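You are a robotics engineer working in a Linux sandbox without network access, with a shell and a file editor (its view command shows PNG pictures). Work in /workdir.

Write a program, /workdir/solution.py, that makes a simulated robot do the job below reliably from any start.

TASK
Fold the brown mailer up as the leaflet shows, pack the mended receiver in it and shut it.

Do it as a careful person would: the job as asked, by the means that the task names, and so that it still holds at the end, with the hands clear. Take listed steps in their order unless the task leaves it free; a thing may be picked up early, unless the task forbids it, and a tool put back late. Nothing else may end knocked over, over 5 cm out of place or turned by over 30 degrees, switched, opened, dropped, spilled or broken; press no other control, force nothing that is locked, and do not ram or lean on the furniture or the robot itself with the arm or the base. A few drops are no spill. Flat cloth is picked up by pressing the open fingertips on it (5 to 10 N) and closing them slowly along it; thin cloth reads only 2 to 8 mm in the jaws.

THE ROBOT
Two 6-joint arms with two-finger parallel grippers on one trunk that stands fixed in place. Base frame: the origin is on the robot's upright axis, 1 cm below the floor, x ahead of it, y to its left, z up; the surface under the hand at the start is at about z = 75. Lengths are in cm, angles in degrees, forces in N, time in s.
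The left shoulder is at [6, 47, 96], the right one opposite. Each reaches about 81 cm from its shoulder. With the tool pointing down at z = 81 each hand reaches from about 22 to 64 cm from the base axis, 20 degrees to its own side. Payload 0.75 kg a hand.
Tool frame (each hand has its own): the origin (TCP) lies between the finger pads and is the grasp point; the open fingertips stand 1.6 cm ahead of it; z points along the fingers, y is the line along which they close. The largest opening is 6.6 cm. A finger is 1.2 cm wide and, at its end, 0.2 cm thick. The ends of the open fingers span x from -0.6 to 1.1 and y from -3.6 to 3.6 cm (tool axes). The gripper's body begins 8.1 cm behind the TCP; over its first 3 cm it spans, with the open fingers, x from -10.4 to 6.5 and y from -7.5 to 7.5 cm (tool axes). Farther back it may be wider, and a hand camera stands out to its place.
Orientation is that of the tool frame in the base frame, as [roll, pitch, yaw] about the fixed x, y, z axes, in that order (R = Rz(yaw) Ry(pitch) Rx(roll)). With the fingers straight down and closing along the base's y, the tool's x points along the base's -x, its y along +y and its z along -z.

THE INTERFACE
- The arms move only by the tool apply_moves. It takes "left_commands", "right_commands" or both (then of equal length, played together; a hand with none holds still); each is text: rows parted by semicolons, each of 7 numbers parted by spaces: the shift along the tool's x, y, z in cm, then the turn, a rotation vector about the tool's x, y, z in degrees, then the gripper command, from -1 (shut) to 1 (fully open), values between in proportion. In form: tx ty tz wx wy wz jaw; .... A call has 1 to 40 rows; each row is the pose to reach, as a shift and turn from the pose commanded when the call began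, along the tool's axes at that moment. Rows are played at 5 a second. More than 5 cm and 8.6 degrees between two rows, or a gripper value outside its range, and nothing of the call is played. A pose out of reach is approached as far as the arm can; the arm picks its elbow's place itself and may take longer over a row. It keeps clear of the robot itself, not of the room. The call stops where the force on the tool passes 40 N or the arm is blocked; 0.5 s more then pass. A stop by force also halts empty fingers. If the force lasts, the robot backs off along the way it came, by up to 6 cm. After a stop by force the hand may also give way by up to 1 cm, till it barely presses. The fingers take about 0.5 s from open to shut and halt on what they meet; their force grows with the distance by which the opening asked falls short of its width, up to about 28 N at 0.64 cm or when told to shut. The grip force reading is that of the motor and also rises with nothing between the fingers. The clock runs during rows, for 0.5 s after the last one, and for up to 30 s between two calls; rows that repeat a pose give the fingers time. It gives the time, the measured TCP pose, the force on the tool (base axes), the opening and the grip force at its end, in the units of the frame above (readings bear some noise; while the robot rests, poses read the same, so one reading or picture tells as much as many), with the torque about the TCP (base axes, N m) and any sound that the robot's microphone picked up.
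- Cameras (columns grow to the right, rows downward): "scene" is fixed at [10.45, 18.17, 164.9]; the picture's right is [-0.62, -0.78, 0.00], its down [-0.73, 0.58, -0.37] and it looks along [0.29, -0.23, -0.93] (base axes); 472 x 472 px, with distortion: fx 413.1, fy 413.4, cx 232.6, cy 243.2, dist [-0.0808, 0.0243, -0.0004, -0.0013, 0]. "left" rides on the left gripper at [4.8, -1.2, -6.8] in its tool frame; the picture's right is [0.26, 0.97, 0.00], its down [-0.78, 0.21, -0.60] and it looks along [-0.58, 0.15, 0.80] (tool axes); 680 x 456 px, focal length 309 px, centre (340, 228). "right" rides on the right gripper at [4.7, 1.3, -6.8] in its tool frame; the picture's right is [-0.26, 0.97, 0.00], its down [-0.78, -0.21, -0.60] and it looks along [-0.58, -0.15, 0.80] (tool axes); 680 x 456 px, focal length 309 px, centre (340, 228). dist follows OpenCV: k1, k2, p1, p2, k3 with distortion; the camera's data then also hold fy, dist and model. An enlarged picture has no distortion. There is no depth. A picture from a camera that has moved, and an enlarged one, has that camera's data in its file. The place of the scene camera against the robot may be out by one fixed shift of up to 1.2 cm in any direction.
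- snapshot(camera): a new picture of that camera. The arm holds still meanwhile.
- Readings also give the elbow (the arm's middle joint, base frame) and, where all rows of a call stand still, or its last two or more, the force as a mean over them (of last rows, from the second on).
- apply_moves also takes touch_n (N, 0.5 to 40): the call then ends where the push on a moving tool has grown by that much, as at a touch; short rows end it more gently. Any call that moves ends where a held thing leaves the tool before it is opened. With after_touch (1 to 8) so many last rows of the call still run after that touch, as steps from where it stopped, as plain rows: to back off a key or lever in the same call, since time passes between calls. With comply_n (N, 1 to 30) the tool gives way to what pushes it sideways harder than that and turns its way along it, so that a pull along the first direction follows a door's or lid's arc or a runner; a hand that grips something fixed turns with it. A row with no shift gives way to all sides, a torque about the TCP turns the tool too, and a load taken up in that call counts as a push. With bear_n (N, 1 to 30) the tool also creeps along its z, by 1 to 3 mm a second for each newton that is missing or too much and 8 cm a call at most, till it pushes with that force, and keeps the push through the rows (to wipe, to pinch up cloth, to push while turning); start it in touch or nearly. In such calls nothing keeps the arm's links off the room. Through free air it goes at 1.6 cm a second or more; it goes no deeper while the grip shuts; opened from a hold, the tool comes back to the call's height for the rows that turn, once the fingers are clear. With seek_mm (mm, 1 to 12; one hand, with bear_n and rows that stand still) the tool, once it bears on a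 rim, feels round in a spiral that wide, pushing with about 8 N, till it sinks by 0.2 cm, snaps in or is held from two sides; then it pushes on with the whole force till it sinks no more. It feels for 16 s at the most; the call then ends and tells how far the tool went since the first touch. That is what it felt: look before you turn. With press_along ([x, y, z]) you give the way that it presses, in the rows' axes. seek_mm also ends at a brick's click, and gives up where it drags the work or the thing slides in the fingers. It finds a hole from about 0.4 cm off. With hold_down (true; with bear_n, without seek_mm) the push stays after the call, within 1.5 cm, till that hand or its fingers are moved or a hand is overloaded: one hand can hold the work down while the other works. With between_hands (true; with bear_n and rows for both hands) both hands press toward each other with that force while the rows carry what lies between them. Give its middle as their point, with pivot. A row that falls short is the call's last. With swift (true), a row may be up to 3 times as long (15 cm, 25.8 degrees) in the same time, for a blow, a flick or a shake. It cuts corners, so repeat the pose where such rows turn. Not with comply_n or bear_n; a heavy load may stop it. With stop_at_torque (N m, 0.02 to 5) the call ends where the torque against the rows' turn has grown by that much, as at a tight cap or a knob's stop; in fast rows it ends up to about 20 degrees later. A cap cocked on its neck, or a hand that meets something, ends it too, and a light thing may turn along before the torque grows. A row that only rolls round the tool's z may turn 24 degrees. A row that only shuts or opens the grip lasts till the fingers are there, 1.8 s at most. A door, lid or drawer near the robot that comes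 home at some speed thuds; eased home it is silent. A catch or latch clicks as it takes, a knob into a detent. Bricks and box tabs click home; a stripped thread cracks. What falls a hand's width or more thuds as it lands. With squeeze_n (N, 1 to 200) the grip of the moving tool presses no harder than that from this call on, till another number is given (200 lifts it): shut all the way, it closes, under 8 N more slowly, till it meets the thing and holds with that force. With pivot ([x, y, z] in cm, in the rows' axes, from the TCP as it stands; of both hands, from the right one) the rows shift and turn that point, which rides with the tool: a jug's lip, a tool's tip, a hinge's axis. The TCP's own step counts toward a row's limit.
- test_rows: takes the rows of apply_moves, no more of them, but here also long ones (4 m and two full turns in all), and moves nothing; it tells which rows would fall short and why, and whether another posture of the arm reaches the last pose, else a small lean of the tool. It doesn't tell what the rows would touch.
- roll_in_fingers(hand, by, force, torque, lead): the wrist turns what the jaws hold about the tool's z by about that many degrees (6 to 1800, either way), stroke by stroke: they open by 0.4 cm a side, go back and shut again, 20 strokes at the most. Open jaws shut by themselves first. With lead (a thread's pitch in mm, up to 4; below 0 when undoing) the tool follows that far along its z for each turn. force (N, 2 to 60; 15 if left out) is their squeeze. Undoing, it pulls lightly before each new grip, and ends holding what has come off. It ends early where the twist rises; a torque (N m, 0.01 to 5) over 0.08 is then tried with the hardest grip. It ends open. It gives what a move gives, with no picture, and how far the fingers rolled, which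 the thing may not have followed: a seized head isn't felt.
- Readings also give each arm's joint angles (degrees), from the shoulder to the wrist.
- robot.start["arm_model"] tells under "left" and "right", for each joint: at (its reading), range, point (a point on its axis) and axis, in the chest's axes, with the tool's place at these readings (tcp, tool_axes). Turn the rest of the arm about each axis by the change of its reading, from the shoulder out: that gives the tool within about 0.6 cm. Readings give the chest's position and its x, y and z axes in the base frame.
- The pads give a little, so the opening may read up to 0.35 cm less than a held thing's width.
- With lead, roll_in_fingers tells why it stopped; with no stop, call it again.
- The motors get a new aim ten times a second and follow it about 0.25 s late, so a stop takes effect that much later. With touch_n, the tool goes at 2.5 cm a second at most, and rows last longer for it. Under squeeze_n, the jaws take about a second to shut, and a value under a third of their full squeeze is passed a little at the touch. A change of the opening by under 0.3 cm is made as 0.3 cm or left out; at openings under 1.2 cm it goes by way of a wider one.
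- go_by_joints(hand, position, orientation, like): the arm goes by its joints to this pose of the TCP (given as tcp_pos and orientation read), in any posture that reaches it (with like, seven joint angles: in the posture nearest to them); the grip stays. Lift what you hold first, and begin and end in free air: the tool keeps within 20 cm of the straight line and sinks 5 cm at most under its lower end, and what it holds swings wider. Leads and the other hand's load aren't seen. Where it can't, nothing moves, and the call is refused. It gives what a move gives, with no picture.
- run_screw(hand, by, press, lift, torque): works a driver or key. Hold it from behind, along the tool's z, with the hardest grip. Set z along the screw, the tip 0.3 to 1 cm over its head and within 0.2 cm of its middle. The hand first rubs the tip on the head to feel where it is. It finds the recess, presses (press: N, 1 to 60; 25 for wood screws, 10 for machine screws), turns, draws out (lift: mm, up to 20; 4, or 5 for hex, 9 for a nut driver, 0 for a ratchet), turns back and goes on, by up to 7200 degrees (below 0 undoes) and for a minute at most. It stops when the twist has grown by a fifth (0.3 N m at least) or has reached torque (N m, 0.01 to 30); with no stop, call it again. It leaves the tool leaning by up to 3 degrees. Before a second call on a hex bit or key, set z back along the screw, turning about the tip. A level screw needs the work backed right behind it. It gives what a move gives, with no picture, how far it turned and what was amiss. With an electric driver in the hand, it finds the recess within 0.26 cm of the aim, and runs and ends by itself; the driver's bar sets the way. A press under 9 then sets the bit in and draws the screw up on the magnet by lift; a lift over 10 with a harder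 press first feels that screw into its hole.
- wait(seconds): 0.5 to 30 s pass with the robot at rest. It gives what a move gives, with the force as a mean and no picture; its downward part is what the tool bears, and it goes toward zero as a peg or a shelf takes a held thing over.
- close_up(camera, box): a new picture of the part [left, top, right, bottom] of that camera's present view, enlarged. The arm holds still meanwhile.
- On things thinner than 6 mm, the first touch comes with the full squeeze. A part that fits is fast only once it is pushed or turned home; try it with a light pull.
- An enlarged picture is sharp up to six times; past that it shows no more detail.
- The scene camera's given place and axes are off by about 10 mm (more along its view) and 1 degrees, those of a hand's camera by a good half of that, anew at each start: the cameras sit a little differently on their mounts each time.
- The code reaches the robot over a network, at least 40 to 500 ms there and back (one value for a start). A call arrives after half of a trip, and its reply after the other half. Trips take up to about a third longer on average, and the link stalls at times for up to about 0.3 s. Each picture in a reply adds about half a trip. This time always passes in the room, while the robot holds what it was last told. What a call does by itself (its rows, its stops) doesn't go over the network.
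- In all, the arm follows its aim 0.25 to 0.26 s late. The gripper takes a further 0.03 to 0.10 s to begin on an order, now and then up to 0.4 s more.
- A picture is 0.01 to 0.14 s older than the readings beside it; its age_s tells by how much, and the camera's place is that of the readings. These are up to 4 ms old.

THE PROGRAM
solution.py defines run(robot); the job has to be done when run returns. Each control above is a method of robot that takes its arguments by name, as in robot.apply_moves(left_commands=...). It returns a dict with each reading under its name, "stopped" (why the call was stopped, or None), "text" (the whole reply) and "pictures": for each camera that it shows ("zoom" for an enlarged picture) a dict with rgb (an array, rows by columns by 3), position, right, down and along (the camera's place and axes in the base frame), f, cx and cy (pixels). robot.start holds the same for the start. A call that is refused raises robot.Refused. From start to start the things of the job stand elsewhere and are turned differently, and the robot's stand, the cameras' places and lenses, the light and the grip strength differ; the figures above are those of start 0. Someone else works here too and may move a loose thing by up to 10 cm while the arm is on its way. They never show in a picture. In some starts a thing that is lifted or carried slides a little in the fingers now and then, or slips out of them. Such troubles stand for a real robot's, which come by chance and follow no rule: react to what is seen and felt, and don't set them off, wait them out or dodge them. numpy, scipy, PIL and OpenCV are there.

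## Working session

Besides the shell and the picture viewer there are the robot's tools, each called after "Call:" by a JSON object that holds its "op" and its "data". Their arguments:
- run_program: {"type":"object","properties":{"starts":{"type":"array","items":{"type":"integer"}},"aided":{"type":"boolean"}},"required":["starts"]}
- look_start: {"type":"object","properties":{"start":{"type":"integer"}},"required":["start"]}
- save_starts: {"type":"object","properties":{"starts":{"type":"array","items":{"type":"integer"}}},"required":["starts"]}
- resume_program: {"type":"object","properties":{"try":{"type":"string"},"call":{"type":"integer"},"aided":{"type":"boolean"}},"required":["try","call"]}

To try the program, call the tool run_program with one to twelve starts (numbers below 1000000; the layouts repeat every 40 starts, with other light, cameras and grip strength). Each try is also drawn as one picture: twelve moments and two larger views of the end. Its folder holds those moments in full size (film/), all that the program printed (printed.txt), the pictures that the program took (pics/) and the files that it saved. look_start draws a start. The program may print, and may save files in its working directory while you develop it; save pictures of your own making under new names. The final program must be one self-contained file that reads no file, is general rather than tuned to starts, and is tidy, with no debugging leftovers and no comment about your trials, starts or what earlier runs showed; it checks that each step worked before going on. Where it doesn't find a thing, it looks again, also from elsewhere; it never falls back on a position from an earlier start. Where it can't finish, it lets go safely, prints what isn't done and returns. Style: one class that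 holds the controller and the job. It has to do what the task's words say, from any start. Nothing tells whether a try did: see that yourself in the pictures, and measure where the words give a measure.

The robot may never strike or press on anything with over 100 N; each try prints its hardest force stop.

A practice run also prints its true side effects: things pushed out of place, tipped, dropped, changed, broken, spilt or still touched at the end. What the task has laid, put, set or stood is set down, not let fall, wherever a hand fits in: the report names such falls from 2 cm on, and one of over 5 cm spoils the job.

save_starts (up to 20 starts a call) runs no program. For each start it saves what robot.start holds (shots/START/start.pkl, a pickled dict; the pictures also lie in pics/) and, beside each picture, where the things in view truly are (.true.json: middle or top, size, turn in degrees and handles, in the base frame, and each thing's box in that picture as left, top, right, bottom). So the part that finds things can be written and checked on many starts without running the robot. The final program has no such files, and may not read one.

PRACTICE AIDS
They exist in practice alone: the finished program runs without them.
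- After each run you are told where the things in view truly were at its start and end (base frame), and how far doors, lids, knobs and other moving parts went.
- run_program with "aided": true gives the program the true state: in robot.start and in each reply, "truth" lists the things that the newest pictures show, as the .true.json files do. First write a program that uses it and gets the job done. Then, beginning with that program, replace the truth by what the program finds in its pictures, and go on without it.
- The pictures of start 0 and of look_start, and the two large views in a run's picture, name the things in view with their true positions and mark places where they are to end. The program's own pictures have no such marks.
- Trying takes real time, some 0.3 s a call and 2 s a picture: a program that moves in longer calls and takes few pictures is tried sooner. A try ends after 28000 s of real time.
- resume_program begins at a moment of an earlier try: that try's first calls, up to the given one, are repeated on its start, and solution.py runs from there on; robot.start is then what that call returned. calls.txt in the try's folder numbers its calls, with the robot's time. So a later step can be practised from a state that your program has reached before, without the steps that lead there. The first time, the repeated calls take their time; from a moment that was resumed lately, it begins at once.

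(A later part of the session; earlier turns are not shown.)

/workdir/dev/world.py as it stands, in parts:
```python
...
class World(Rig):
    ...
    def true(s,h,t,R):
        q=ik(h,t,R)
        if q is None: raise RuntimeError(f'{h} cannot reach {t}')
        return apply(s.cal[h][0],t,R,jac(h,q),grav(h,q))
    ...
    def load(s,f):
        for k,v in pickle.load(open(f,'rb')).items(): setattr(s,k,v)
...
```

```bash
cd /workdir; ls; ls runs; wc dev/*.py; cat dev/lib.py dev/kin.py dev/world.py
```

```text
dev
pics
runs
shots
show
solution.py
start0
tmp
003_start34
004_start34
005_start21
006_start21
007_start21
008_start21
009_start21
010_start21
011_start21
012_start21
   25    92  1627 dev/ana.py
   33   120  2227 dev/box.py
   29   141  2173 dev/draw.py
   29   100  1712 dev/kin.py
   91   397  5810 dev/lib.py
   80   217  5156 dev/vis.py
  100   361  5761 dev/world.py
  387  1428 24466 total
import numpy as np, json, pickle, cv2, time
from scipy.spatial.transform import Rotation as Rot, Slerp
H=('left','right')
def unit(v): v=np.asarray(v,float); return v/np.linalg.norm(v)
def rz(a): return Rot.from_euler('z',a,degrees=True).as_matrix()
def rv(axis,a): return Rot.from_rotvec(unit(axis)*np.radians(a)).as_matrix()
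DOWN=np.diag([-1.,1,-1])
def frame(z,y):
    z=unit(z); y=np.asarray(y,float); y=unit(y-z*(y@z)); return np.column_stack([np.cross(y,z),y,z])
def project(pic,P):
    d=np.atleast_2d(P)-pic['position']
    z=d@pic['along']; x=d@pic['right']/z; y=d@pic['down']/z
    if 'dist' in pic:
        k1,k2,p1,p2,k3=pic['dist']; r=x*x+y*y; s=1+k1*r+k2*r*r+k3*r**3
        x,y=x*s+2*p1*x*y+p2*(r+2*x*x), y*s+p1*(r+2*y*y)+2*p2*x*y
    return np.column_stack([pic['f']*x+pic['cx'],pic.get('fy',pic['f'])*y+pic['cy']])
SHORT={'front wall':'FW','back wall':'BW','left front ear':'lfe','right front ear':'rfe','left back ear':'lbe','right back ear':'rbe','left outer wall':'LO','left wall top':'LT','left inner wall':'LI','right outer wall':'RO','right wall top':'RT','right inner wall':'RI','lid':'LID','left lid wing':'lw','right lid wing':'rw','tuck flap':'tk'}
class Rig:
    def __init__(s,robot):
        s.robot=robot; s.r=robot.start; s.logf=open('log.txt','w'); s.n=0; s.rec=[]
        s.cmd={h:s.meas(h) for h in H}; s.jaw={h:float(np.clip(s.r[h+'_finger_gap']/3.3-1,-1,1)) for h in H}
        s.T={}; s.note(s.r); s.scene=s.r.get('pictures',{}).get('scene')
    def log(s,*a): print(*a,file=s.logf,flush=True)
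    def note(s,r):
        s.seen=set()
        for t in r.get('truth') or []: s.T[t['name']]=t; s.seen.add(t['name'])
    def call(s,name,**k):
        r=getattr(s.robot,name)(**k); s.n+=1; s.note(r)
        if 'left_tcp_pos' in r: s.r=r
        return r
    def meas(s,h): return np.array(s.r[h+'_tcp_pos']),Rot.from_euler('xyz',s.r[h+'_orientation'],degrees=True).as_matrix()
    def force(s,h): return np.array(s.r.get(h+'_mean force',s.r[h+'_contact_force']))
    def angles(s):
        m=s.T.get('brown mailer',{})
        return ' '.join(f"{v}={s.T['brown mailer '+k]['now']:.0f}" for k,v in SHORT.items() if 'brown mailer '+k in s.seen and abs(s.T['brown mailer '+k]['now'])>=0.5)+f" | {m.get('centre')} {m.get('yaw')} t{m.get('tilt')}"+('' if 'brown mailer' in s.seen else '(old)')
    def play(s,rows,**k):
        """rows: {hand:[(p,R,jaw)]} equal length"""
        n=len(next(iter(rows.values())))
        for i in range(0,n,40):
            a={}
            for h,L in rows.items():
                p0,R0=s.cmd[h]
                a[h+'_commands']=';'.join(' '.join(f'{v:.4f}' for v in [*(R0.T@(p-p0)),*Rot.from_matrix(R0.T@R).as_rotvec(degrees=True),j]) for p,R,j in L[i:i+40])
            r=s.call('apply_moves',**a,**k)
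            extra=[l for l in r['text'].split('\n') if not l.startswith(('clock','left_','right_','chest','left joints','right joints'))]
            if extra or r['stopped']: s.log('  !!',s.n,r['stopped'],extra)
            for h,L in rows.items():
                p,R,j=L[i:i+40][-1]; s.jaw[h]=j
                s.cmd[h]=s.meas(h) if r['stopped'] else (np.array(p,float),R)
            s.rec.append(dict(n=s.n,cmd=dict(s.cmd),jaw=dict(s.jaw),r={k:v for k,v in r.items() if k!='pictures'}))
            if r['stopped']: break
        return r
    def path(s,step=2.0,turn=7.0,hold=0,**k):
        ways={h:k.pop(h) for h in H if h in k}
        ways={h:[w] if isinstance(w,tuple) else w for h,w in ways.items()}
        rows={h:[] for h in ways}; cur={h:(*s.cmd[h],s.jaw[h]) for h in ways}
        for i in range(max(len(w) for w in ways.values())):
            tg={}; n=1
            for h,w in ways.items():
                t=list(w[min(i,len(w)-1)])+[None]*2
                tg[h]=tuple(cur[h][j] if t[j] is None else np.asarray(t[j],float) for j in range(3))
                n=max(n,int(np.ceil(np.linalg.norm(tg[h][0]-cur[h][0])/step-1e-6)),int(np.ceil(np.degrees(Rot.from_matrix(cur[h][1].T@tg[h][1]).magnitude())/turn-1e-6)))
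            for h in ways:
                w=Rot.from_matrix(cur[h][1].T@tg[h][1]).as_rotvec()
                for j in range(1,n+1):
                    f=j/n; rows[h].append((cur[h][0]*(1-f)+tg[h][0]*f,cur[h][1]@Rot.from_rotvec(w*f).as_matrix(),float(np.clip(cur[h][2]*(1-f)+tg[h][2]*f,-1,1))))
            cur=tg
        for h in rows: rows[h]+=[rows[h][-1]]*hold
        return s.play(rows,**k)
    def sync(s,h,p,R):
        r=s.call('go_by_joints',hand=h,position=[float(v) for v in p],orientation=[float(v) for v in Rot.from_matrix(R).as_euler('xyz',degrees=True)]); s.cmd[h]=(np.array(p,float),R); return r
    def snap(s,cam):
        r=s.call('snapshot',camera=cam); p=r['pictures'][cam]
        if cam=='scene': s.scene=p
        s.rec.append(dict(n=s.n,cam=cam,cmd=dict(s.cmd),jaw=dict(s.jaw),r={k:v for k,v in s.r.items() if k!='pictures'},truth=r.get('truth')))
        return p
    def zoom(s,P,half):
        if s.scene is None: s.snap('scene')
        c=project(s.scene,P)[0]; w=half*s.scene['f']/((np.array(P)-s.scene['position'])@s.scene['along']); w=min(w,235)
        c=np.clip(c,w,471-w)
        r=s.call('close_up',camera='scene',box=[int(c[0]-w),int(c[1]-w),int(c[0]+w),int(c[1]+w)])
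        s.rec.append(dict(n=s.n,cam='zoom',cmd=dict(s.cmd),jaw=dict(s.jaw),r={k:v for k,v in s.r.items() if k!='pictures'},truth=r.get('truth')))
        return r['pictures']['zoom']
    def truth_frame(s):
        m=s.T['brown mailer']; c=np.array(m['centre']); y=m['yaw']
        a=s.T.get('brown mailer left outer wall'); b=s.T.get('brown mailer right outer wall')
        if a and b:
            d=np.array(b['pivot'])-a['pivot']; y2=np.degrees(np.arctan2(d[1],d[0]))
            if abs(y2-y)<1: y=(y+y2)/2
        return c-[0,0,0.15],rz(y)
    def save(s): pickle.dump(s.rec,open('rec.pkl','wb'))
import numpy as np
from scipy.spatial.transform import Rotation as Rot
SIDE={'left':1,'right':-1}
def Rz(a): c,s=np.cos(a),np.sin(a); return np.array([[c,-s,0],[s,c,0],[0,0,1.]])
def Ry(a): c,s=np.cos(a),np.sin(a); return np.array([[c,0,s],[0,1.,0],[-s,0,c]])
def q6(r,h): return np.array(r[h+'_joint angles'])[[0,1,3,4,5,6]]
def fk(h,q,full=False):
    s=-SIDE[h]; a=np.radians(q); p0=np.array([6,-47*s,96.])
    R0=Rz(s*a[0]); R1=R0@Ry(a[1]); p1=p0+R1@[5.955,0,30]; R2=R1@Ry(a[2]); p2=p1+R2[:,2]*30
    R3=R2@Rz(s*a[3]); R4=R3@Ry(a[4]); R5=R4@Rz(s*a[5]); p=p2+R5[:,2]*19.97
    if full: return p,R5,np.array([p0,p0,p1,p2,p2,p2]),np.array([R0[:,2]*s,R1[:,1],R2[:,1],R2[:,2]*s,R3[:,1],R4[:,2]*s])
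    return p,R5
def ik(h,p,R,flip=False):
    s=-SIDE[h]; w=p-R[:,2]*19.97-[6,-47*s,96.]; y=np.arctan2(w[1],w[0]); r=np.hypot(w[0],w[1]); d=np.hypot(r,w[2]); L=np.hypot(30,5.955); b=np.arctan2(5.955,30)
    c=(d*d-L*L-900)/(60*L)
    if abs(c)>1: return None
    e=np.arccos(c); a1=np.arctan2(r,w[2])-np.arctan2(30*np.sin(e),L+30*np.cos(e))-b; a2=e+b
    W=(Rz(y)@Ry(a1+a2)).T@R; f=-1 if flip else 1
    a4=f*np.arccos(np.clip(W[2,2],-1,1)); a3=np.arctan2(f*W[1,2],f*W[0,2]); a5=np.arctan2(f*W[2,1],-f*W[2,0])
    return np.degrees([s*y,a1,a2,s*a3,a4,s*a5])
def jac(h,q):
    p,R,P,A=fk(h,q,True); return np.vstack([np.cross(A,p-P).T,A.T])
def grav(h,q):
    """gravity torque about each joint, N m (rough masses)"""
    p,R,P,A=fk(h,q,True)
    ms=[(0.79,P[1]+(P[2]-P[1])*.69,1),(0.32,P[2]+(P[3]-P[2])*.45,2),(0.41,P[2]+(P[3]-P[2])*.86,3),(0.12,P[3]+R[:,2]*4.7,4),(0.6,P[3]+R[:,2]*10.5-R[:,0]*1.5,5)]
    t=np.zeros(6)
    for m,c,k in ms: t[:k+1]+=(np.cross(c-P[:k+1],[0,0,-.0981*m])*A[:k+1]).sum(1)
    return t
from lib import *
from kin import *
from vis import *
np.set_printoptions(precision=2,suppress=True,linewidth=200)
CAM=lambda m:np.column_stack([m['right'],m['down'],m['along']])
def calibrate(h,shots,o,M,log=print):
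    mx=fit_mount(h,[p['rgb'] for p,_ in shots])[0]; mc=moved(nominal_cam(h),mx); D=[]
    for p,r in shots:
        t=np.array(r[h+'_tcp_pos']); R=Rot.from_euler('xyz',r[h+'_orientation'],degrees=True).as_matrix(); q=q6(r,h)
        p=dict(p,position=t+R@mc['position'],**{k:R@mc[k] for k in('right','down','along')})
        f=fit_cam(p,o,M,t)
        if f is None or f[1]<100 or f[2]>.4: continue
        m=moved(p,f[0],t); D.append((q,t,R,m['position'],CAM(m),jac(h,q),grav(h,q)))
    def f(x):
        out=[]
        for q,t,R,mp,mR,J,g in D:
            t2,R2=apply(x,t,R,J,g)
            out+=[*(t2+R2@mc['position']-mp)/.06,*Rot.from_matrix(R2@CAM(mc)@mR.T).as_rotvec(degrees=True)/.15]
        return np.r_[out,x/np.r_[[1.]*6,[.15]*3,[.5]*3,[.3]*6]]
    x=least_squares(f,np.zeros(18)).x
    log(h,len(D),x,(f(x)[:-18].reshape(-1,6)*np.r_[[.06]*3,[.15]*3]).std(0))
    return x,mc
def apply(x,t,R,J,g):
    d=J@np.radians(x[:6]+x[12:18]*g); Rt=Rot.from_rotvec(d[3:]).as_matrix()@R
    return t+d[:3]+Rt@x[6:9],Rt@Rot.from_rotvec(x[9:12],degrees=True).as_matrix()
def lean(h,out,fwd,spin=0):
    """tool axes in the mailer frame: body leans to own side by out, toward the lid by fwd; spin 0: jaws along v, camera on own side"""
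    s=-SIDE[h]; z=-unit([s*np.tan(np.radians(out)),np.tan(np.radians(fwd)),1])
    return frame(z,rz(s*spin)@[0,-s,0])

TIP=np.array([.28,0,1.6])
SAG=np.array([0,.16,.12,.7,.7,0]); W0=np.array([.15,.3,.25,.17,.2,.17]); W1=np.array([0,.08,.09,0,0,0])
COMP=np.degrees(1/np.array([43,265,227,78,37,10.4]))
def W(p=None,R=None,j=None,f=0,F=None,n=None): return dict(p=p,R=R,j=j,f=f,F=F,n=n)
class World(Rig):
    """poses are fingertip poses in the mailer frame"""
    def setup(s,cal,o=None,M=None):
        s.cal=cal; s.o,s.M=s.truth_frame() if o is None else (o,M); s.des={}; s.F={h:np.zeros(3) for h in H}; s.sg={}; s.qd={}
        for h in H:
            s.sync(h,[38,30*SIDE[h],95],rz(-90)@lean(h,20,0)); s.des[h]=s.now(h); s.sg[h]=np.zeros(6); s.qd[h]=q6(s.r,h)
    def true(s,h,t,R):
        q=ik(h,t,R)
        if q is None: raise RuntimeError(f'{h} cannot reach {t}')
        return apply(s.cal[h][0],t,R,jac(h,q),grav(h,q))
    def read(s,h,t,R):
        a,A=t,R
        for _ in range(2): b,B=s.true(h,a,A); a=a+t-b; A=R@B.T@A
        return a,A
    def now(s,h):
        t,R=s.true(h,*s.meas(h)); return s.M.T@(t+R@TIP-s.o),s.M.T@R
    def tip(s,h,f=0):
        p,R=s.now(h); return p+R[:,1]*f*s.r[h+'_finger_gap']/2
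    def go(s,step=1.5,turn=6.,hold=1,**k):
        """waypoint: dict(p,R,j,f,F,n)"""
        ways={h:k.pop(h) for h in H if h in k}
        ways={h:[w] if isinstance(w,dict) else w for h,w in ways.items()}
        rows={h:[] for h in ways}; cur={h:(*s.des[h],s.jaw[h],s.F[h]) for h in ways}
        for i in range(max(len(w) for w in ways.values())):
            tg={}; n=1
            for h,w in ways.items():
                t=w[min(i,len(w)-1)]
                p,R,j,F=(cur[h][j] if t.get(c) is None else np.asarray(t[c],float) for j,c in enumerate('pRjF'))
                if t.get('f'): p=p-R[:,1]*t['f']*(j+1)*1.65
                tg[h]=(p,R,j,F*np.ones(3))
                n=max(n,t.get('n') or 1,int(np.ceil(np.linalg.norm(p-cur[h][0])/step-1e-6)),int(np.ceil(np.degrees(Rot.from_matrix(cur[h][1].T@R).magnitude())/turn-1e-6)),int(np.ceil(np.linalg.norm(F-cur[h][3])/3)))
            for h in ways:
                w=Rot.from_matrix(cur[h][1].T@tg[h][1]).as_rotvec()
                for j in range(1,n+1):
                    f=j/n; m=lambda i:cur[h][i]*(1-f)+tg[h][i]*f
                    rows[h].append((m(0),cur[h][1]@Rot.from_rotvec(w*f).as_matrix(),float(np.clip(m(2),-1,1)),m(3)))
            cur=tg
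        out={}
        for h in rows:
            out[h]=[]; warned=False
            for p,R,j,F in rows[h]+[rows[h][-1]]*hold:
                Rw=s.M@R; q=ik(h,*s.read(h,s.o+s.M@p-Rw@TIP,Rw)); g=grav(h,q); Fw=s.M@F/100
                if (q[4]<8 or abs(q[5])>170) and not warned: s.log('  wrist',h,p,q); warned=True
                s.sg[h]=np.clip(s.sg[h]+(q-s.qd[h])/.05,-1,1); s.qd[h]=q
                out[h].append((*fk(h,q-SAG*g+s.sg[h]*(W0+W1*abs(g))+COMP*(jac(h,q).T@np.r_[Fw,np.cross(Rw@TIP,Fw)])),j))
            s.des[h]=cur[h][:2]; s.F[h]=cur[h][3]
        return s.play(out,**k)
    def load_est(s,h):
        """force the tip exerts, from the joints' deflection"""
        q=ik(h,*s.meas(h)); g=grav(h,q); e=ik(h,*s.cmd[h])+SAG*g-q; J=jac(h,q); w=W0+W1*abs(g)
        A=COMP[:,None]*(J[:3].T+np.cross(J[3:].T,s.meas(h)[1]@TIP))/100
        return s.M.T@np.linalg.lstsq(A/w[:,None],e/w-s.sg[h],rcond=None)[0]
    def look(s,tag,p=(0,0,2),half=16,f=(0,0),cam=None):
        if cam: s.snap(cam)
        else: s.zoom(s.o+s.M@np.array(p,float),half)
        s.log(s.n,tag,*[f"{h[0].upper()}{s.tip(h,f[i]).round(1)} e{(s.now(h)[0]-s.des[h][0]).round(1)} F{s.load_est(h).round(1)}".replace('  ',' ').replace('[ ','[') for i,h in enumerate(H)],s.angles())
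        s.rec[-1]['view']=dict(tag=tag,hands={h:(*s.now(h),s.r[h+'_finger_gap']) for h in H},T=dict(s.T),o=s.o,M=s.M)
        s.keep(); s.save()
    def keep(s):
        pickle.dump({k:getattr(s,k) for k in('cmd','jaw','cal','o','M','n','T','des','sg','qd','r','F')},open(f'state{s.n}.pkl','wb'))
    def load(s,f):
        for k,v in pickle.load(open(f,'rb')).items(): setattr(s,k,v)
def resume(robot,f):
    d=pickle.load(open('/workdir/runs/'+f+'.pkl','rb'))
    if 'left_tcp_pos' not in robot.start: robot.start={**d['r'],**robot.start}
    g=World(robot); g.load('/workdir/runs/'+f+'.pkl'); return g
```

```bash
cd /workdir; cat dev/vis.py dev/box.py dev/draw.py dev/ana.py show solution.py
```

```text
import numpy as np, cv2
from scipy.spatial.transform import Rotation as Rot
from scipy.optimize import least_squares
from scipy.ndimage import map_coordinates
from lib import project,unit,rz
HALF=[(0,-9.35),(0.55,-9.5),(0.95,-9.9),(1.12,-10.45),(8.0,-10.45),(8.0,-10.25),(10.2,-10.1),(12.68,-8.65),(12.68,-5.9),(12.25,-5.45),(12.25,-5.32),(13.63,-5.32),(13.63,-4.9),(19.33,-4.57),(19.33,-1.15),(19.63,-0.8),(19.63,0.8),(19.33,1.15),(19.33,4.57),(13.63,4.9),(13.63,5.32),(12.25,5.32),(12.25,5.45),(12.68,5.9),(12.68,8.65),(10.2,10.1),(8.0,10.25),(8.0,10.46),(7.25,10.46),(7.25,10.65),(7.9,10.8),(8.6,11.15),(9.25,11.65),(10.15,12.65),(11.0,13.95),(11.57,15.0),(11.57,18.25),(7.25,19.85),(7.25,20.4),(6.75,20.4),(6.75,22.95),(6.58,23.8),(6.1,24.5),(5.39,24.98),(4.5,25.15),(0,25.15)]
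OUT=np.array(HALF+[(-u,v) for u,v in HALF[-2:0:-1]])
def samples(poly,step=0.5,minlen=0.6):
    P=[];N=[]
    for a,b in zip(poly,np.roll(poly,-1,0)):
        L=np.linalg.norm(b-a)
        if L<minlen: continue
        n=max(1,int(L/step)); d=(b-a)/L
        for t in (np.arange(n)+.5)/n: P.append(a+(b-a)*t); N.append([d[1],-d[0]])
    return np.array(P),np.array(N)
def moved(pic,x,about=None):
    R=Rot.from_rotvec(x[3:6],degrees=True).as_matrix(); q=dict(pic)
    c=pic['position'] if about is None else about
    q['position']=c+R@(pic['position']-c)+x[:3]
    for k in('right','down','along'): q[k]=R@pic[k]
    return q
def maps(pic):
    f=cv2.GaussianBlur(pic['rgb'].astype(np.float32),(0,0),0.7)
    return f[...,0]-f[...,2], f.max(2)
def find_edges(pic,P,N,reach,mp):
    warm,val=mp
    a=project(pic,P); T=np.cross([0,0,1.],N); t=project(pic,P+T*.05)-a; t/=np.linalg.norm(t,axis=1)[:,None]
    n=np.column_stack([t[:,1],-t[:,0]]); n*=np.sign(((project(pic,P+N*.05)-a)*n).sum(1))[:,None]
    s=np.arange(-reach-3,reach+3.1,0.5); q=a[:,None]+s[None,:,None]*n[:,None]-0.5
    w=map_coordinates(warm,[q[...,1],q[...,0]],order=1,cval=np.nan); v=map_coordinates(val,[q[...,1],q[...,0]],order=1,cval=0)
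    g=np.nan_to_num(w[:,4:-8]-w[:,8:-4]); vin=v[:,:-12]; vout=v[:,12:]
    ok=(vout>0.3*vin)&(np.nan_to_num(w[:,:-12])>0.12*vin)&(np.nan_to_num(w[:,12:],nan=999)<0.5*np.nan_to_num(w[:,:-12])*vout/(vin+1))
    sc=g*ok/(1+(s[6:-6]/reach)**2); k=sc.argmax(1); i=np.arange(len(k))
    good=(sc[i,k]>8)&(k>0)&(k<g.shape[1]-1)&((P-pic['position'])@pic['along']>2)
    k=np.clip(k,1,g.shape[1]-2); den=g[i,k-1]-2*g[i,k]+g[i,k+1]
    d=s[6:-6][k]+np.clip(0.25*(g[i,k-1]-g[i,k+1])/np.minimum(den,-1e-3),-.5,.5)
    return a+d[:,None]*n,n,good
def fit_cam(pic,o,M,about=None,x0=None):
    P2,N2=samples(OUT); P=o+np.column_stack([P2,np.full(len(P2),.3)])@M.T; N=np.column_stack([N2,np.zeros(len(N2))])@M.T
    mp=maps(pic); x=np.zeros(6) if x0 is None else x0
    for reach in (40,30,20,12,8,5,3,3):
        e,n,g=find_edges(moved(pic,x,about),P,N,reach,mp)
        if g.sum()<15: return None
        f=lambda x:np.r_[((project(moved(pic,x,about),P[g])-e[g])*n[g]).sum(1),x*np.r_[[.5]*3,[.1]*3]*reach/6]
        x=least_squares(f,x,loss='cauchy',f_scale=reach/5).x
    r=f(x)[:-6]
    return x,g.sum(),np.median(abs(r)),(P2[g],N2[g],r)

FING=np.array([[1.427,4.804,-1.51],[.776,3.514,1.6],[.776,3.3,1.6],[-.204,3.3,1.6],[-1.27,3.582,-1.51]])
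def nominal_cam(h):
    s=1 if h=='left' else -1
    al=unit([-.5764,.153*s,.8027]); ri=np.array([.256*s,.9667,0]); ri=unit(ri-al*(ri@al))
    return dict(position=np.array([4.77,-1.28*s,-6.78]),right=ri,down=np.cross(al,ri),along=al,f=308.8,cx=340.,cy=228.)
def finger_samples(F):
    P=[];T=[]
    for sg in (1,-1):
        G=F*[1,sg,1]
        for a,b,n in ((0,1,14),(2,3,10),(3,4,14)):
            for t in np.linspace(.1,.9,n): P.append(G[a]+(G[b]-G[a])*t); T.append((G[b]-G[a])*sg)
    return np.array(P),np.array(T)
def finger_edges(cam,val,F,shift=None,reach=6):
    P,T=finger_samples(F); a=project(cam,P); t=project(cam,P+T*.01)-a; t/=np.linalg.norm(t,axis=1)[:,None]; n=np.column_stack([-t[:,1],t[:,0]])
    at=lambda q:map_coordinates(val,[q[...,1]-.5,q[...,0]-.5],order=1,mode='nearest')
    if shift:
        S=np.stack(np.meshgrid(np.arange(-shift,shift+1,2),np.arange(-shift,shift+1,2)),-1).reshape(-1,1,2); k=len(a)//2
        for sl in (slice(0,k),slice(k,None)):
            sc=np.clip(at(a[sl]+S+3*n[sl])-at(a[sl]+S-3*n[sl]),-.6,.6).sum(1); a[sl]+=S[sc.argmax(),0]
    s=np.arange(-reach,reach+.1,.5); w=np.exp(at(a[:,None]+s[None,:,None]*n[:,None])); g=w[:,3:]-w[:,:-3]; k=g.argmax(1); i=np.arange(len(k))
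    good=(k>0)&(k<g.shape[1]-1)&(g[i,k]>10); k=np.clip(k,1,g.shape[1]-2)
    d=s[k]+.75+np.clip(.25*(g[i,k-1]-g[i,k+1])/np.minimum(g[i,k-1]-2*g[i,k]+g[i,k+1],-1e-3),-.5,.5)
    return a+d[:,None]*n,n,good
def fit_mount(h,rgbs,F=None):
    F=FING if F is None else F
    val=np.log(np.max([cv2.GaussianBlur(r.astype(np.float32).mean(2),(0,0),.7) for r in rgbs],0)+8)
    cam=nominal_cam(h); x=np.zeros(6); P,_=finger_samples(F)
    for sh,reach in ((70,6),(10,5),(0,4),(0,3)):
        e,n,g=finger_edges(moved(cam,x),val,F,sh,reach)
        f=lambda x:np.r_[((project(moved(cam,x),P[g])-e[g])*n[g]).sum(1),x*1.0]
        x=least_squares(f,x,loss='soft_l1').x
    return x,(e,n,g),np.median(abs(f(x)[:-6]))
import numpy as np
from lib import rv,rz
from scipy.spatial import ConvexHull
def sym(h): return h+[(-u,v) for u,v in h[::-1] if u!=0]
def mir(h): return h+[(u,-v) for u,v in h[::-1]]
EAR=[(7.99,5.45),(12.25,5.45),(12.68,5.9),(12.68,8.65),(10.2,10.1),(7.99,10.25)]
WING=[(7.21,10.65),(7.9,10.8),(8.6,11.15),(9.25,11.65),(10.15,12.65),(11.0,13.95),(11.57,15.0),(11.57,18.25),(7.21,19.85)]
PAN={'base':(None,None,None,sym([(8.32,-5.15),(8.32,5.15)])),
 'FW':('base',(0,-5.15),(-1,0),sym([(0,-9.35),(.55,-9.5),(.95,-9.9),(1.12,-10.45),(8,-10.45),(8,-5.15)])),
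 'BW':('base',(0,5.15),(1,0),sym([(8,5.15),(8,10.46)])),
 'LID':('BW',(0,10.46),(1,0),sym([(7.25,10.46),(7.25,20.4)])),
 'tk':('LID',(0,20.4),(1,0),sym([(6.75,20.4),(6.75,22.95),(6.58,23.8),(6.1,24.5),(5.39,24.98),(4.5,25.15)]))}
for s,l,L in ((1,'r','R'),(-1,'l','L')):
    m=lambda P:[(s*u,v) for u,v in P][::s]
    PAN[l+'fe']=('FW',(7.99*s,0),(0,-s),m([(u,-v) for u,v in EAR[::-1]])); PAN[l+'be']=('BW',(7.99*s,0),(0,-s),m(EAR)); PAN[l+'w']=('LID',(7.21*s,0),(0,-s),m(WING))
    PAN[L+'O']=('base',(8.32*s,0),(0,-s),m(mir([(8.32,-5.15),(8.85,-5.32),(13.63,-5.32)])))
    PAN[L+'T']=(L+'O',(13.63*s,0),(0,-s),m(mir([(13.63,-4.9),(14.31,-4.87)])))
    PAN[L+'I']=(L+'T',(14.31*s,0),(0,-s),m(mir([(14.31,-4.87),(19.33,-4.57),(19.33,-1.15),(19.63,-.8)])))
def frames(ang):
    F={'base':(np.eye(3),np.zeros(3))}
    for n,(par,pv,ax,_) in PAN.items():
        if par:
            R=rv([*ax,0],ang.get(n,0)); c=np.array([*pv,.15]); A,t=F[par]; F[n]=(A@R,t+A@(c-R@c))
    return F
def polys(ang,z=.15):
    return {n:np.column_stack([PAN[n][3],np.full(len(PAN[n][3]),z)])@R.T+t for n,(R,t) in frames(ang).items()}
def bx(x,y,z): return np.array([(a,b,c) for a in x for b in y for c in z],float)
def hand_parts(h,gap):
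    """convex parts in tool axes, origin at the fingertips"""
    f=np.vstack([bx((-.2,.78),(0,.21),(1.6,)),bx((-2.0,1.85),(.46,2.3),(-3.6,)),bx((-2.65,2.7),(.6,2.6),(-5,)),bx((-2,2),(.65,2.6),(-7.6,))])+[0,gap/2,0]
    cy=-1.4 if h=='left' else 1.4
    P=[f,f*[1,-1,1],bx((-3.2,2),(-7.5,7.5),(-8.1,-10.8)),bx((4.2,6.5),(cy-1.1,cy+1.1),(-7,-9.4)),bx((-11,-5.5),(-2.4,2.4),(-10.5,-15)),bx((-3,3),(-3,3),(-10.8,-22))]
    return [p-[.28,0,1.6] for p in P]
import sys; sys.path.insert(0,'/workdir/dev')
from ana import *
from box import *
def render(ang,hands,eye,at=(0,0,5),half=14,S=300,pose=(np.eye(3),np.zeros(3)),tag='',nparts=4):
    d=-unit(eye); r=unit(np.cross(d,[0,1e-3,1])); u=np.cross(r,d); B=np.array([r,-u,d]); k=S/2/half
    im=np.full((S,S,3),150,np.float32); Z=np.full((S,S),1e9); X,Y=np.meshgrid(np.arange(S),np.arange(S))
    def face(P,col,edge=False):
        q=(P-at)@B.T; q[:,:2]=q[:,:2]*k+S/2
        nn=sum(np.cross(a,b) for a,b in zip(P-P[0],np.roll(P,-1,0)-P[0])); nn=unit(nn)
        n=sum(np.cross(a,b) for a,b in zip(q-q[0],np.roll(q,-1,0)-q[0]))
        m=np.zeros((S,S),np.uint8); pts=[(q[:,:2]*16).astype(np.int32)]; cv2.fillPoly(m,pts,1,8,4)
        if edge: cv2.polylines(m,pts,True,2,1,8,4)
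        yy,xx=np.nonzero(m)
        z=np.clip(q[0,2]-(n[0]*(xx-q[0,0])+n[1]*(yy-q[0,1]))/(n[2]+1e-9),q[:,2].min(),q[:,2].max()); e=m[yy,xx]==2; z=z-e*.1
        w=z<Z[yy,xx]; Z[yy[w],xx[w]]=z[w]; im[yy[w],xx[w]]=np.array(col)*(.6+.4*abs(nn@unit([.3,.5,.8])))*np.where(e[w],.3,1)[:,None]
    for n,P in polys(ang).items(): face(P@pose[0].T+pose[1],(90,220,160) if n[-1]=='e' and n!='base' else (110,170,225) if n[-1] not in 'Iwk' else (150,150,255),True)
    for h,(p,R,gap) in hands.items():
        for part in hand_parts(h,gap)[:nparts]:
            Q=part@R.T+p
            for t in ConvexHull(Q).simplices: face(Q[t],(130,70,60) if h=='left' else (60,60,120))
    im=im.astype(np.uint8); cv2.putText(im,tag,(3,14),0,.45,(0,0,0)); return im
def view(v,eye,**k):
    T=v['T']; ang={b:T['brown mailer '+a]['now'] for a,b in SHORT.items() if 'brown mailer '+a in T}; m=T['brown mailer']
    return render(ang,v['hands'],eye,pose=(v['M'].T@rz(m['yaw']),v['M'].T@(np.array(m['centre'])-[0,0,.15]-v['o'])),tag=v['tag'],**k)
if __name__=='__main__':
    run=sorted(glob.glob('/workdir/runs/*'),key=lambda s:int(s.split('/')[-1].split('_')[0]))[-1] if sys.argv[1]=='-' else sys.argv[1]
    V=[r['view'] for r in pickle.load(open(run+'/rec.pkl','rb')) if 'view' in r]
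    V=eval('V['+sys.argv[2]+']'); eyes=[eval(a) for a in sys.argv[3:]]
    mont([view(v,e) for v in V for e in eyes],'/workdir/tmp/b.png',6)
import sys; sys.path.insert(0,'/workdir/dev'); sys.path.insert(0,'/workdir/tmp')
from lib import *
from mont import mont
import glob,os
def load(f):
    p={k:(np.array(v) if isinstance(v,list) else v) for k,v in json.load(open(f[:-4]+'.json')).items()}
    p['rgb']=cv2.imread(f)[:,:,::-1].copy(); p['file']=f; return p
def pics(run):
    fs=[f for f in sorted(glob.glob(run+'/pics/*.png')) if not os.path.basename(f).startswith('000')]
    rec=[r for r in pickle.load(open(run+'/rec.pkl','rb')) if 'cam' in r]
    fs=fs[-len(rec):]
    return [dict(load(f),rec=r) for f,r in zip(fs,rec)]
def pose(r,h): return np.array(r[h+'_tcp_pos']),Rot.from_euler('xyz',r[h+'_orientation'],degrees=True).as_matrix()
def rect(pic,o,a,b,ra,rb,ppc,grid=1):
    A,B=np.meshgrid(np.arange(ra[0],ra[1],1/ppc),np.arange(rb[1],rb[0],-1/ppc))
    uv=project(pic,o+A.reshape(-1,1)*a+B.reshape(-1,1)*b).reshape(*A.shape,2).astype(np.float32)-0.5
    im=cv2.remap(pic['rgb'][:,:,::-1].copy(),uv[...,0],uv[...,1],cv2.INTER_CUBIC)
    if grid:
        o2=im.copy()
        for x in range(int(np.ceil(ra[0])),int(ra[1])+1,grid):
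            X=int(round((x-ra[0])*ppc)); cv2.line(o2,(X,0),(X,9999),(0,255,0) if x%5 else (0,0,255)); cv2.putText(im,str(x),(X+2,12),0,.4,(255,255,255));cv2.putText(o2,str(x),(X+2,12),0,.4,(255,255,255))
        for y in range(int(np.ceil(rb[0])),int(rb[1])+1,grid):
            Y=int(round((rb[1]-y)*ppc)); cv2.line(o2,(0,Y),(9999,Y),(0,255,0) if y%5 else (0,0,255)); cv2.putText(im,str(y),(2,Y-2),0,.4,(255,255,255));cv2.putText(o2,str(y),(2,Y-2),0,.4,(255,255,255))
        im=cv2.addWeighted(im,.7,o2,.3,0)
    return im
#!/bin/bash
# show [cols] [width] [run] : log + montage of the latest run
R=${3:-$(ls -d runs/* | sort -V | tail -1)}; echo $R; cut -c1-330 $R/log.txt; tail -5 $R/printed.txt
python3 tmp/mont.py tmp/a.png ${1:-5} ${2:-320} $(ls $R/pics/*.png | grep -v '/000_')
import sys; sys.path.insert(0,'/workdir/dev')
from world import *
def run(robot):
    g=resume(robot,'011_start21/state30')
    ang=lambda:g.T['brown mailer right back ear']['now']
    B=lean('right',20,0,-90)
    def arc(a,r,F=0,R=B):
        d=np.array([np.cos(np.radians(a)),0,np.sin(np.radians(a))]); return W(np.array([7.8,7.4,0.05])+r*d,R,1,-1,-F*d)
    def rep(t): g.log(t,g.tip('right',-1),g.load_est('right'),ang(),g.r['clock'])
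    g.snap('right')
    for a,F in ((22,4),(32,3),(42,2),(52,1)):
        g.go(right=arc(a,4.55,F),step=.2,hold=0); rep(a)
    g.look('edge',f=(0,-1),cam='right')
    g.go(right=arc(45,5.6)); rep('released')
    g.call('wait',seconds=5); rep('waited')
    B=lean('right',50,0,-90)
    g.go(right=[arc(5,5.6,0,B),arc(8,3.5,0,B)],step=.5); rep('under')
    for a in (60,75,90,105,120,135,150):
        g.go(right=[arc(b,3.8,0,B) for b in range(30,a+1,15)],step=.7); rep(a)
        if a in (90,135): g.look('held',f=(0,-1),cam='right')
        g.go(right=[arc(b,3.8,0,B) for b in range(a,14,-15)],step=1.5); rep('  released')
    g.call('wait',seconds=20); rep('waited')
    g.look('end',f=(0,-1),cam='right')
```

View /workdir/start0/pics/000_scene.png

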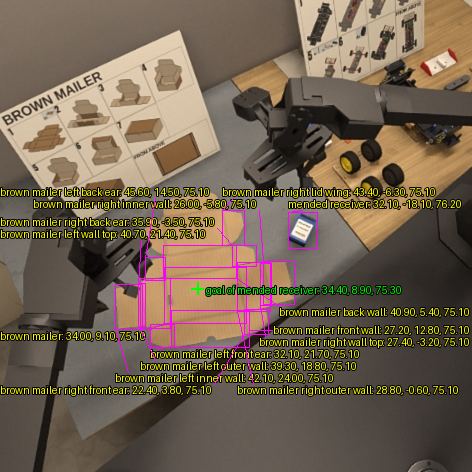

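```bash
cd /workdir; ls shots/21 shots/21/pics; python3 -c "
import json,glob
d=json.load(open(glob.glob('shots/21/pics/*scene.true.json')[0]))
d=d if isinstance(d,list) else d.get('things',d)
for t in d[:6]: print(t)
"
python3 - <<'E'
import json,glob,numpy as np
for n in range(40):
    T={}
    for f in glob.glob(f'/workdir/shots/{n}/pics/*.true.json'):
        d=json.load(open(f)); d=d if isinstance(d,list) else d.get('things',d)
        for t in d: T[t['name']]=t
    m=T.get('brown mailer',{}); r=T.get('mended receiver',{})
    print(n,m.get('centre'),m.get('yaw'),'|',r.get('centre',[0,0])[:2],r.get('yaw'),end='   ;   ' if n%2==0 else '\n')
E
```

```text
shots/21:
pics
start.pkl

shots/21/pics:
000_left.json
000_left.png
000_left.true.json
000_right.json
000_right.png
000_right.true.json
000_scene.json
000_scene.png
000_scene.true.json
{'name': 'brown mailer', 'centre': [37.2, 6.4, 74.3], 'size': [16.6, 10.3, 0.3], 'yaw': -95.0, 'tilt': 0, 'foot_top_z': [74.1, 74.4], 'box': [131, 254, 229, 348]}
{'name': 'mended receiver', 'centre': [53.9, -18.9, 75.3], 'size': [4.4, 6.8, 2.4], 'yaw': -1.0, 'tilt': 0, 'foot_top_z': [74.1, 76.5], 'box': [339, 238, 385, 278]}
{'name': 'brown mailer inside', 'top': [37.6, 6.4, 74.4], 'size': [12.2, 7.6], 'yaw': -95.0}
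{'name': 'brown mailer left front ear', 'centre': [30.4, 17.2, 74.3], 'handles': [[30.9, 18.9, 74.3]], 'moves': 'turns', 'axis': [1.0, -0.08, 0.0], 'pivot': [30.0, 15.0, 74.3], 'now': -0.0, 'shut_open': [90.0, 0.0], 'box': [98, 298, 132, 334]}
{'name': 'brown mailer left outer wall', 'centre': [38.1, 17.4, 74.3], 'moves': 'turns', 'axis': [1.0, -0.08, 0.0], 'pivot': [37.9, 14.7, 74.3], 'now': -0.0, 'shut_open': [90.0, 0.0], 'box': [103, 246, 160, 306]}
{'name': 'brown mailer front wall', 'centre': [29.4, 7.1, 74.3], 'moves': 'turns', 'axis': [0.08, 1.0, 0.0], 'pivot': [32.1, 6.8, 74.3], 'now': 0.0, 'shut_open': [90.0, 0.0], 'box': [117, 307, 219, 376]}
0 [34.0, 9.1, 75.1] -118.0 | [32.1, -18.1] -156.0   ;   1 [32.6, 17.2, 73.9] -103.0 | [38.2, -9.8] -24.0
2 [37.4, 8.4, 74.5] -57.0 | [48.1, -15.7] 80.0   ;   3 [39.1, 11.0, 75.0] -74.0 | [46.9, -15.1] -118.0
4 [29.5, 3.2, 73.7] -70.0 | [50.2, -10.5] 65.0   ;   5 [28.0, 12.3, 73.2] -106.0 | [29.2, -19.1] -109.0
6 [29.4, 13.6, 74.7] -82.0 | [31.1, -17.2] -53.0   ;   7 [29.5, 12.1, 75.0] -104.0 | [39.2, -11.0] 130.0
8 [38.7, 21.7, 73.4] -102.0 | [48.6, -2.5] -32.0   ;   9 [29.9, 19.7, 73.8] -97.0 | [33.9, -11.2] 122.0
10 [37.2, 10.1, 73.3] -122.0 | [34.7, -16.6] -38.0   ;   11 [37.6, 13.6, 73.5] -102.0 | [31.7, -14.0] 98.0
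12 [31.8, 9.4, 74.8] -74.0 | [48.7, -4.2] -76.0   ;   13 [38.2, 5.8, 74.7] -82.0 | [49.0, -18.2] -140.0
14 [30.8, 15.1, 73.6] -91.0 | [40.1, -16.4] -59.0   ;   15 [38.1, 10.3, 75.1] -113.0 | [52.2, -14.5] -25.0
16 [30.9, -7.1, 75.1] -116.0 | [35.5, -32.7] 63.0   ;   17 [37.3, 1.1, 73.2] -65.0 | [35.2, -26.5] 86.0
18 [26.7, 5.7, 74.6] -82.0 | [33.2, -16.9] 178.0   ;   19 [38.1, 8.8, 73.6] -98.0 | [50.4, -17.2] 173.0
20 [40.0, 8.9, 73.7] -82.0 | [56.8, -17.7] 123.0   ;   21 [37.2, 6.4, 74.3] -95.0 | [53.9, -18.9] -1.0
22 [29.6, -5.8, 75.1] -72.0 | [43.2, -19.3] -158.0   ;   23 [30.8, 9.4, 74.2] -84.0 | [51.8, -12.4] 33.0
24 [28.6, 14.4, 74.6] -60.0 | [45.1, -18.4] 67.0   ;   25 [29.3, 10.8, 73.9] -73.0 | [37.9, -12.6] 56.0
26 [32.3, -4.9, 74.7] -94.0 | [53.8, -21.6] -122.0   ;   27 [31.2, 7.4, 74.5] -76.0 | [43.7, -12.5] 113.0
28 [38.3, 4.7, 73.9] -106.0 | [51.2, -25.3] 62.0   ;   29 [32.8, 12.0, 73.5] -85.0 | [42.9, -7.6] -123.0
30 [38.2, 13.9, 73.5] -116.0 | [41.8, -16.3] -172.0   ;   31 [33.9, 15.2, 73.3] -105.0 | [45.6, -10.4] 73.0
32 [36.5, 15.4, 74.3] -65.0 | [37.5, -19.5] 55.0   ;   33 [30.0, 5.4, 73.9] -77.0 | [51.8, -7.6] -150.0
34 [34.2, 18.7, 74.0] -91.0 | [46.3, -6.1] -15.0   ;   35 [30.4, 10.5, 75.0] -104.0 | [43.8, -16.4] 59.0
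36 [33.0, -4.8, 73.6] -61.0 | [31.1, -33.4] 8.0   ;   37 [36.2, 15.5, 73.4] -114.0 | [43.6, -10.4] 179.0
38 [29.7, 4.7, 73.6] -62.0 | [53.3, -17.3] -106.0   ;   39 [35.4, 12.8, 74.1] -62.0 | [31.5, -17.2] 46.0
```

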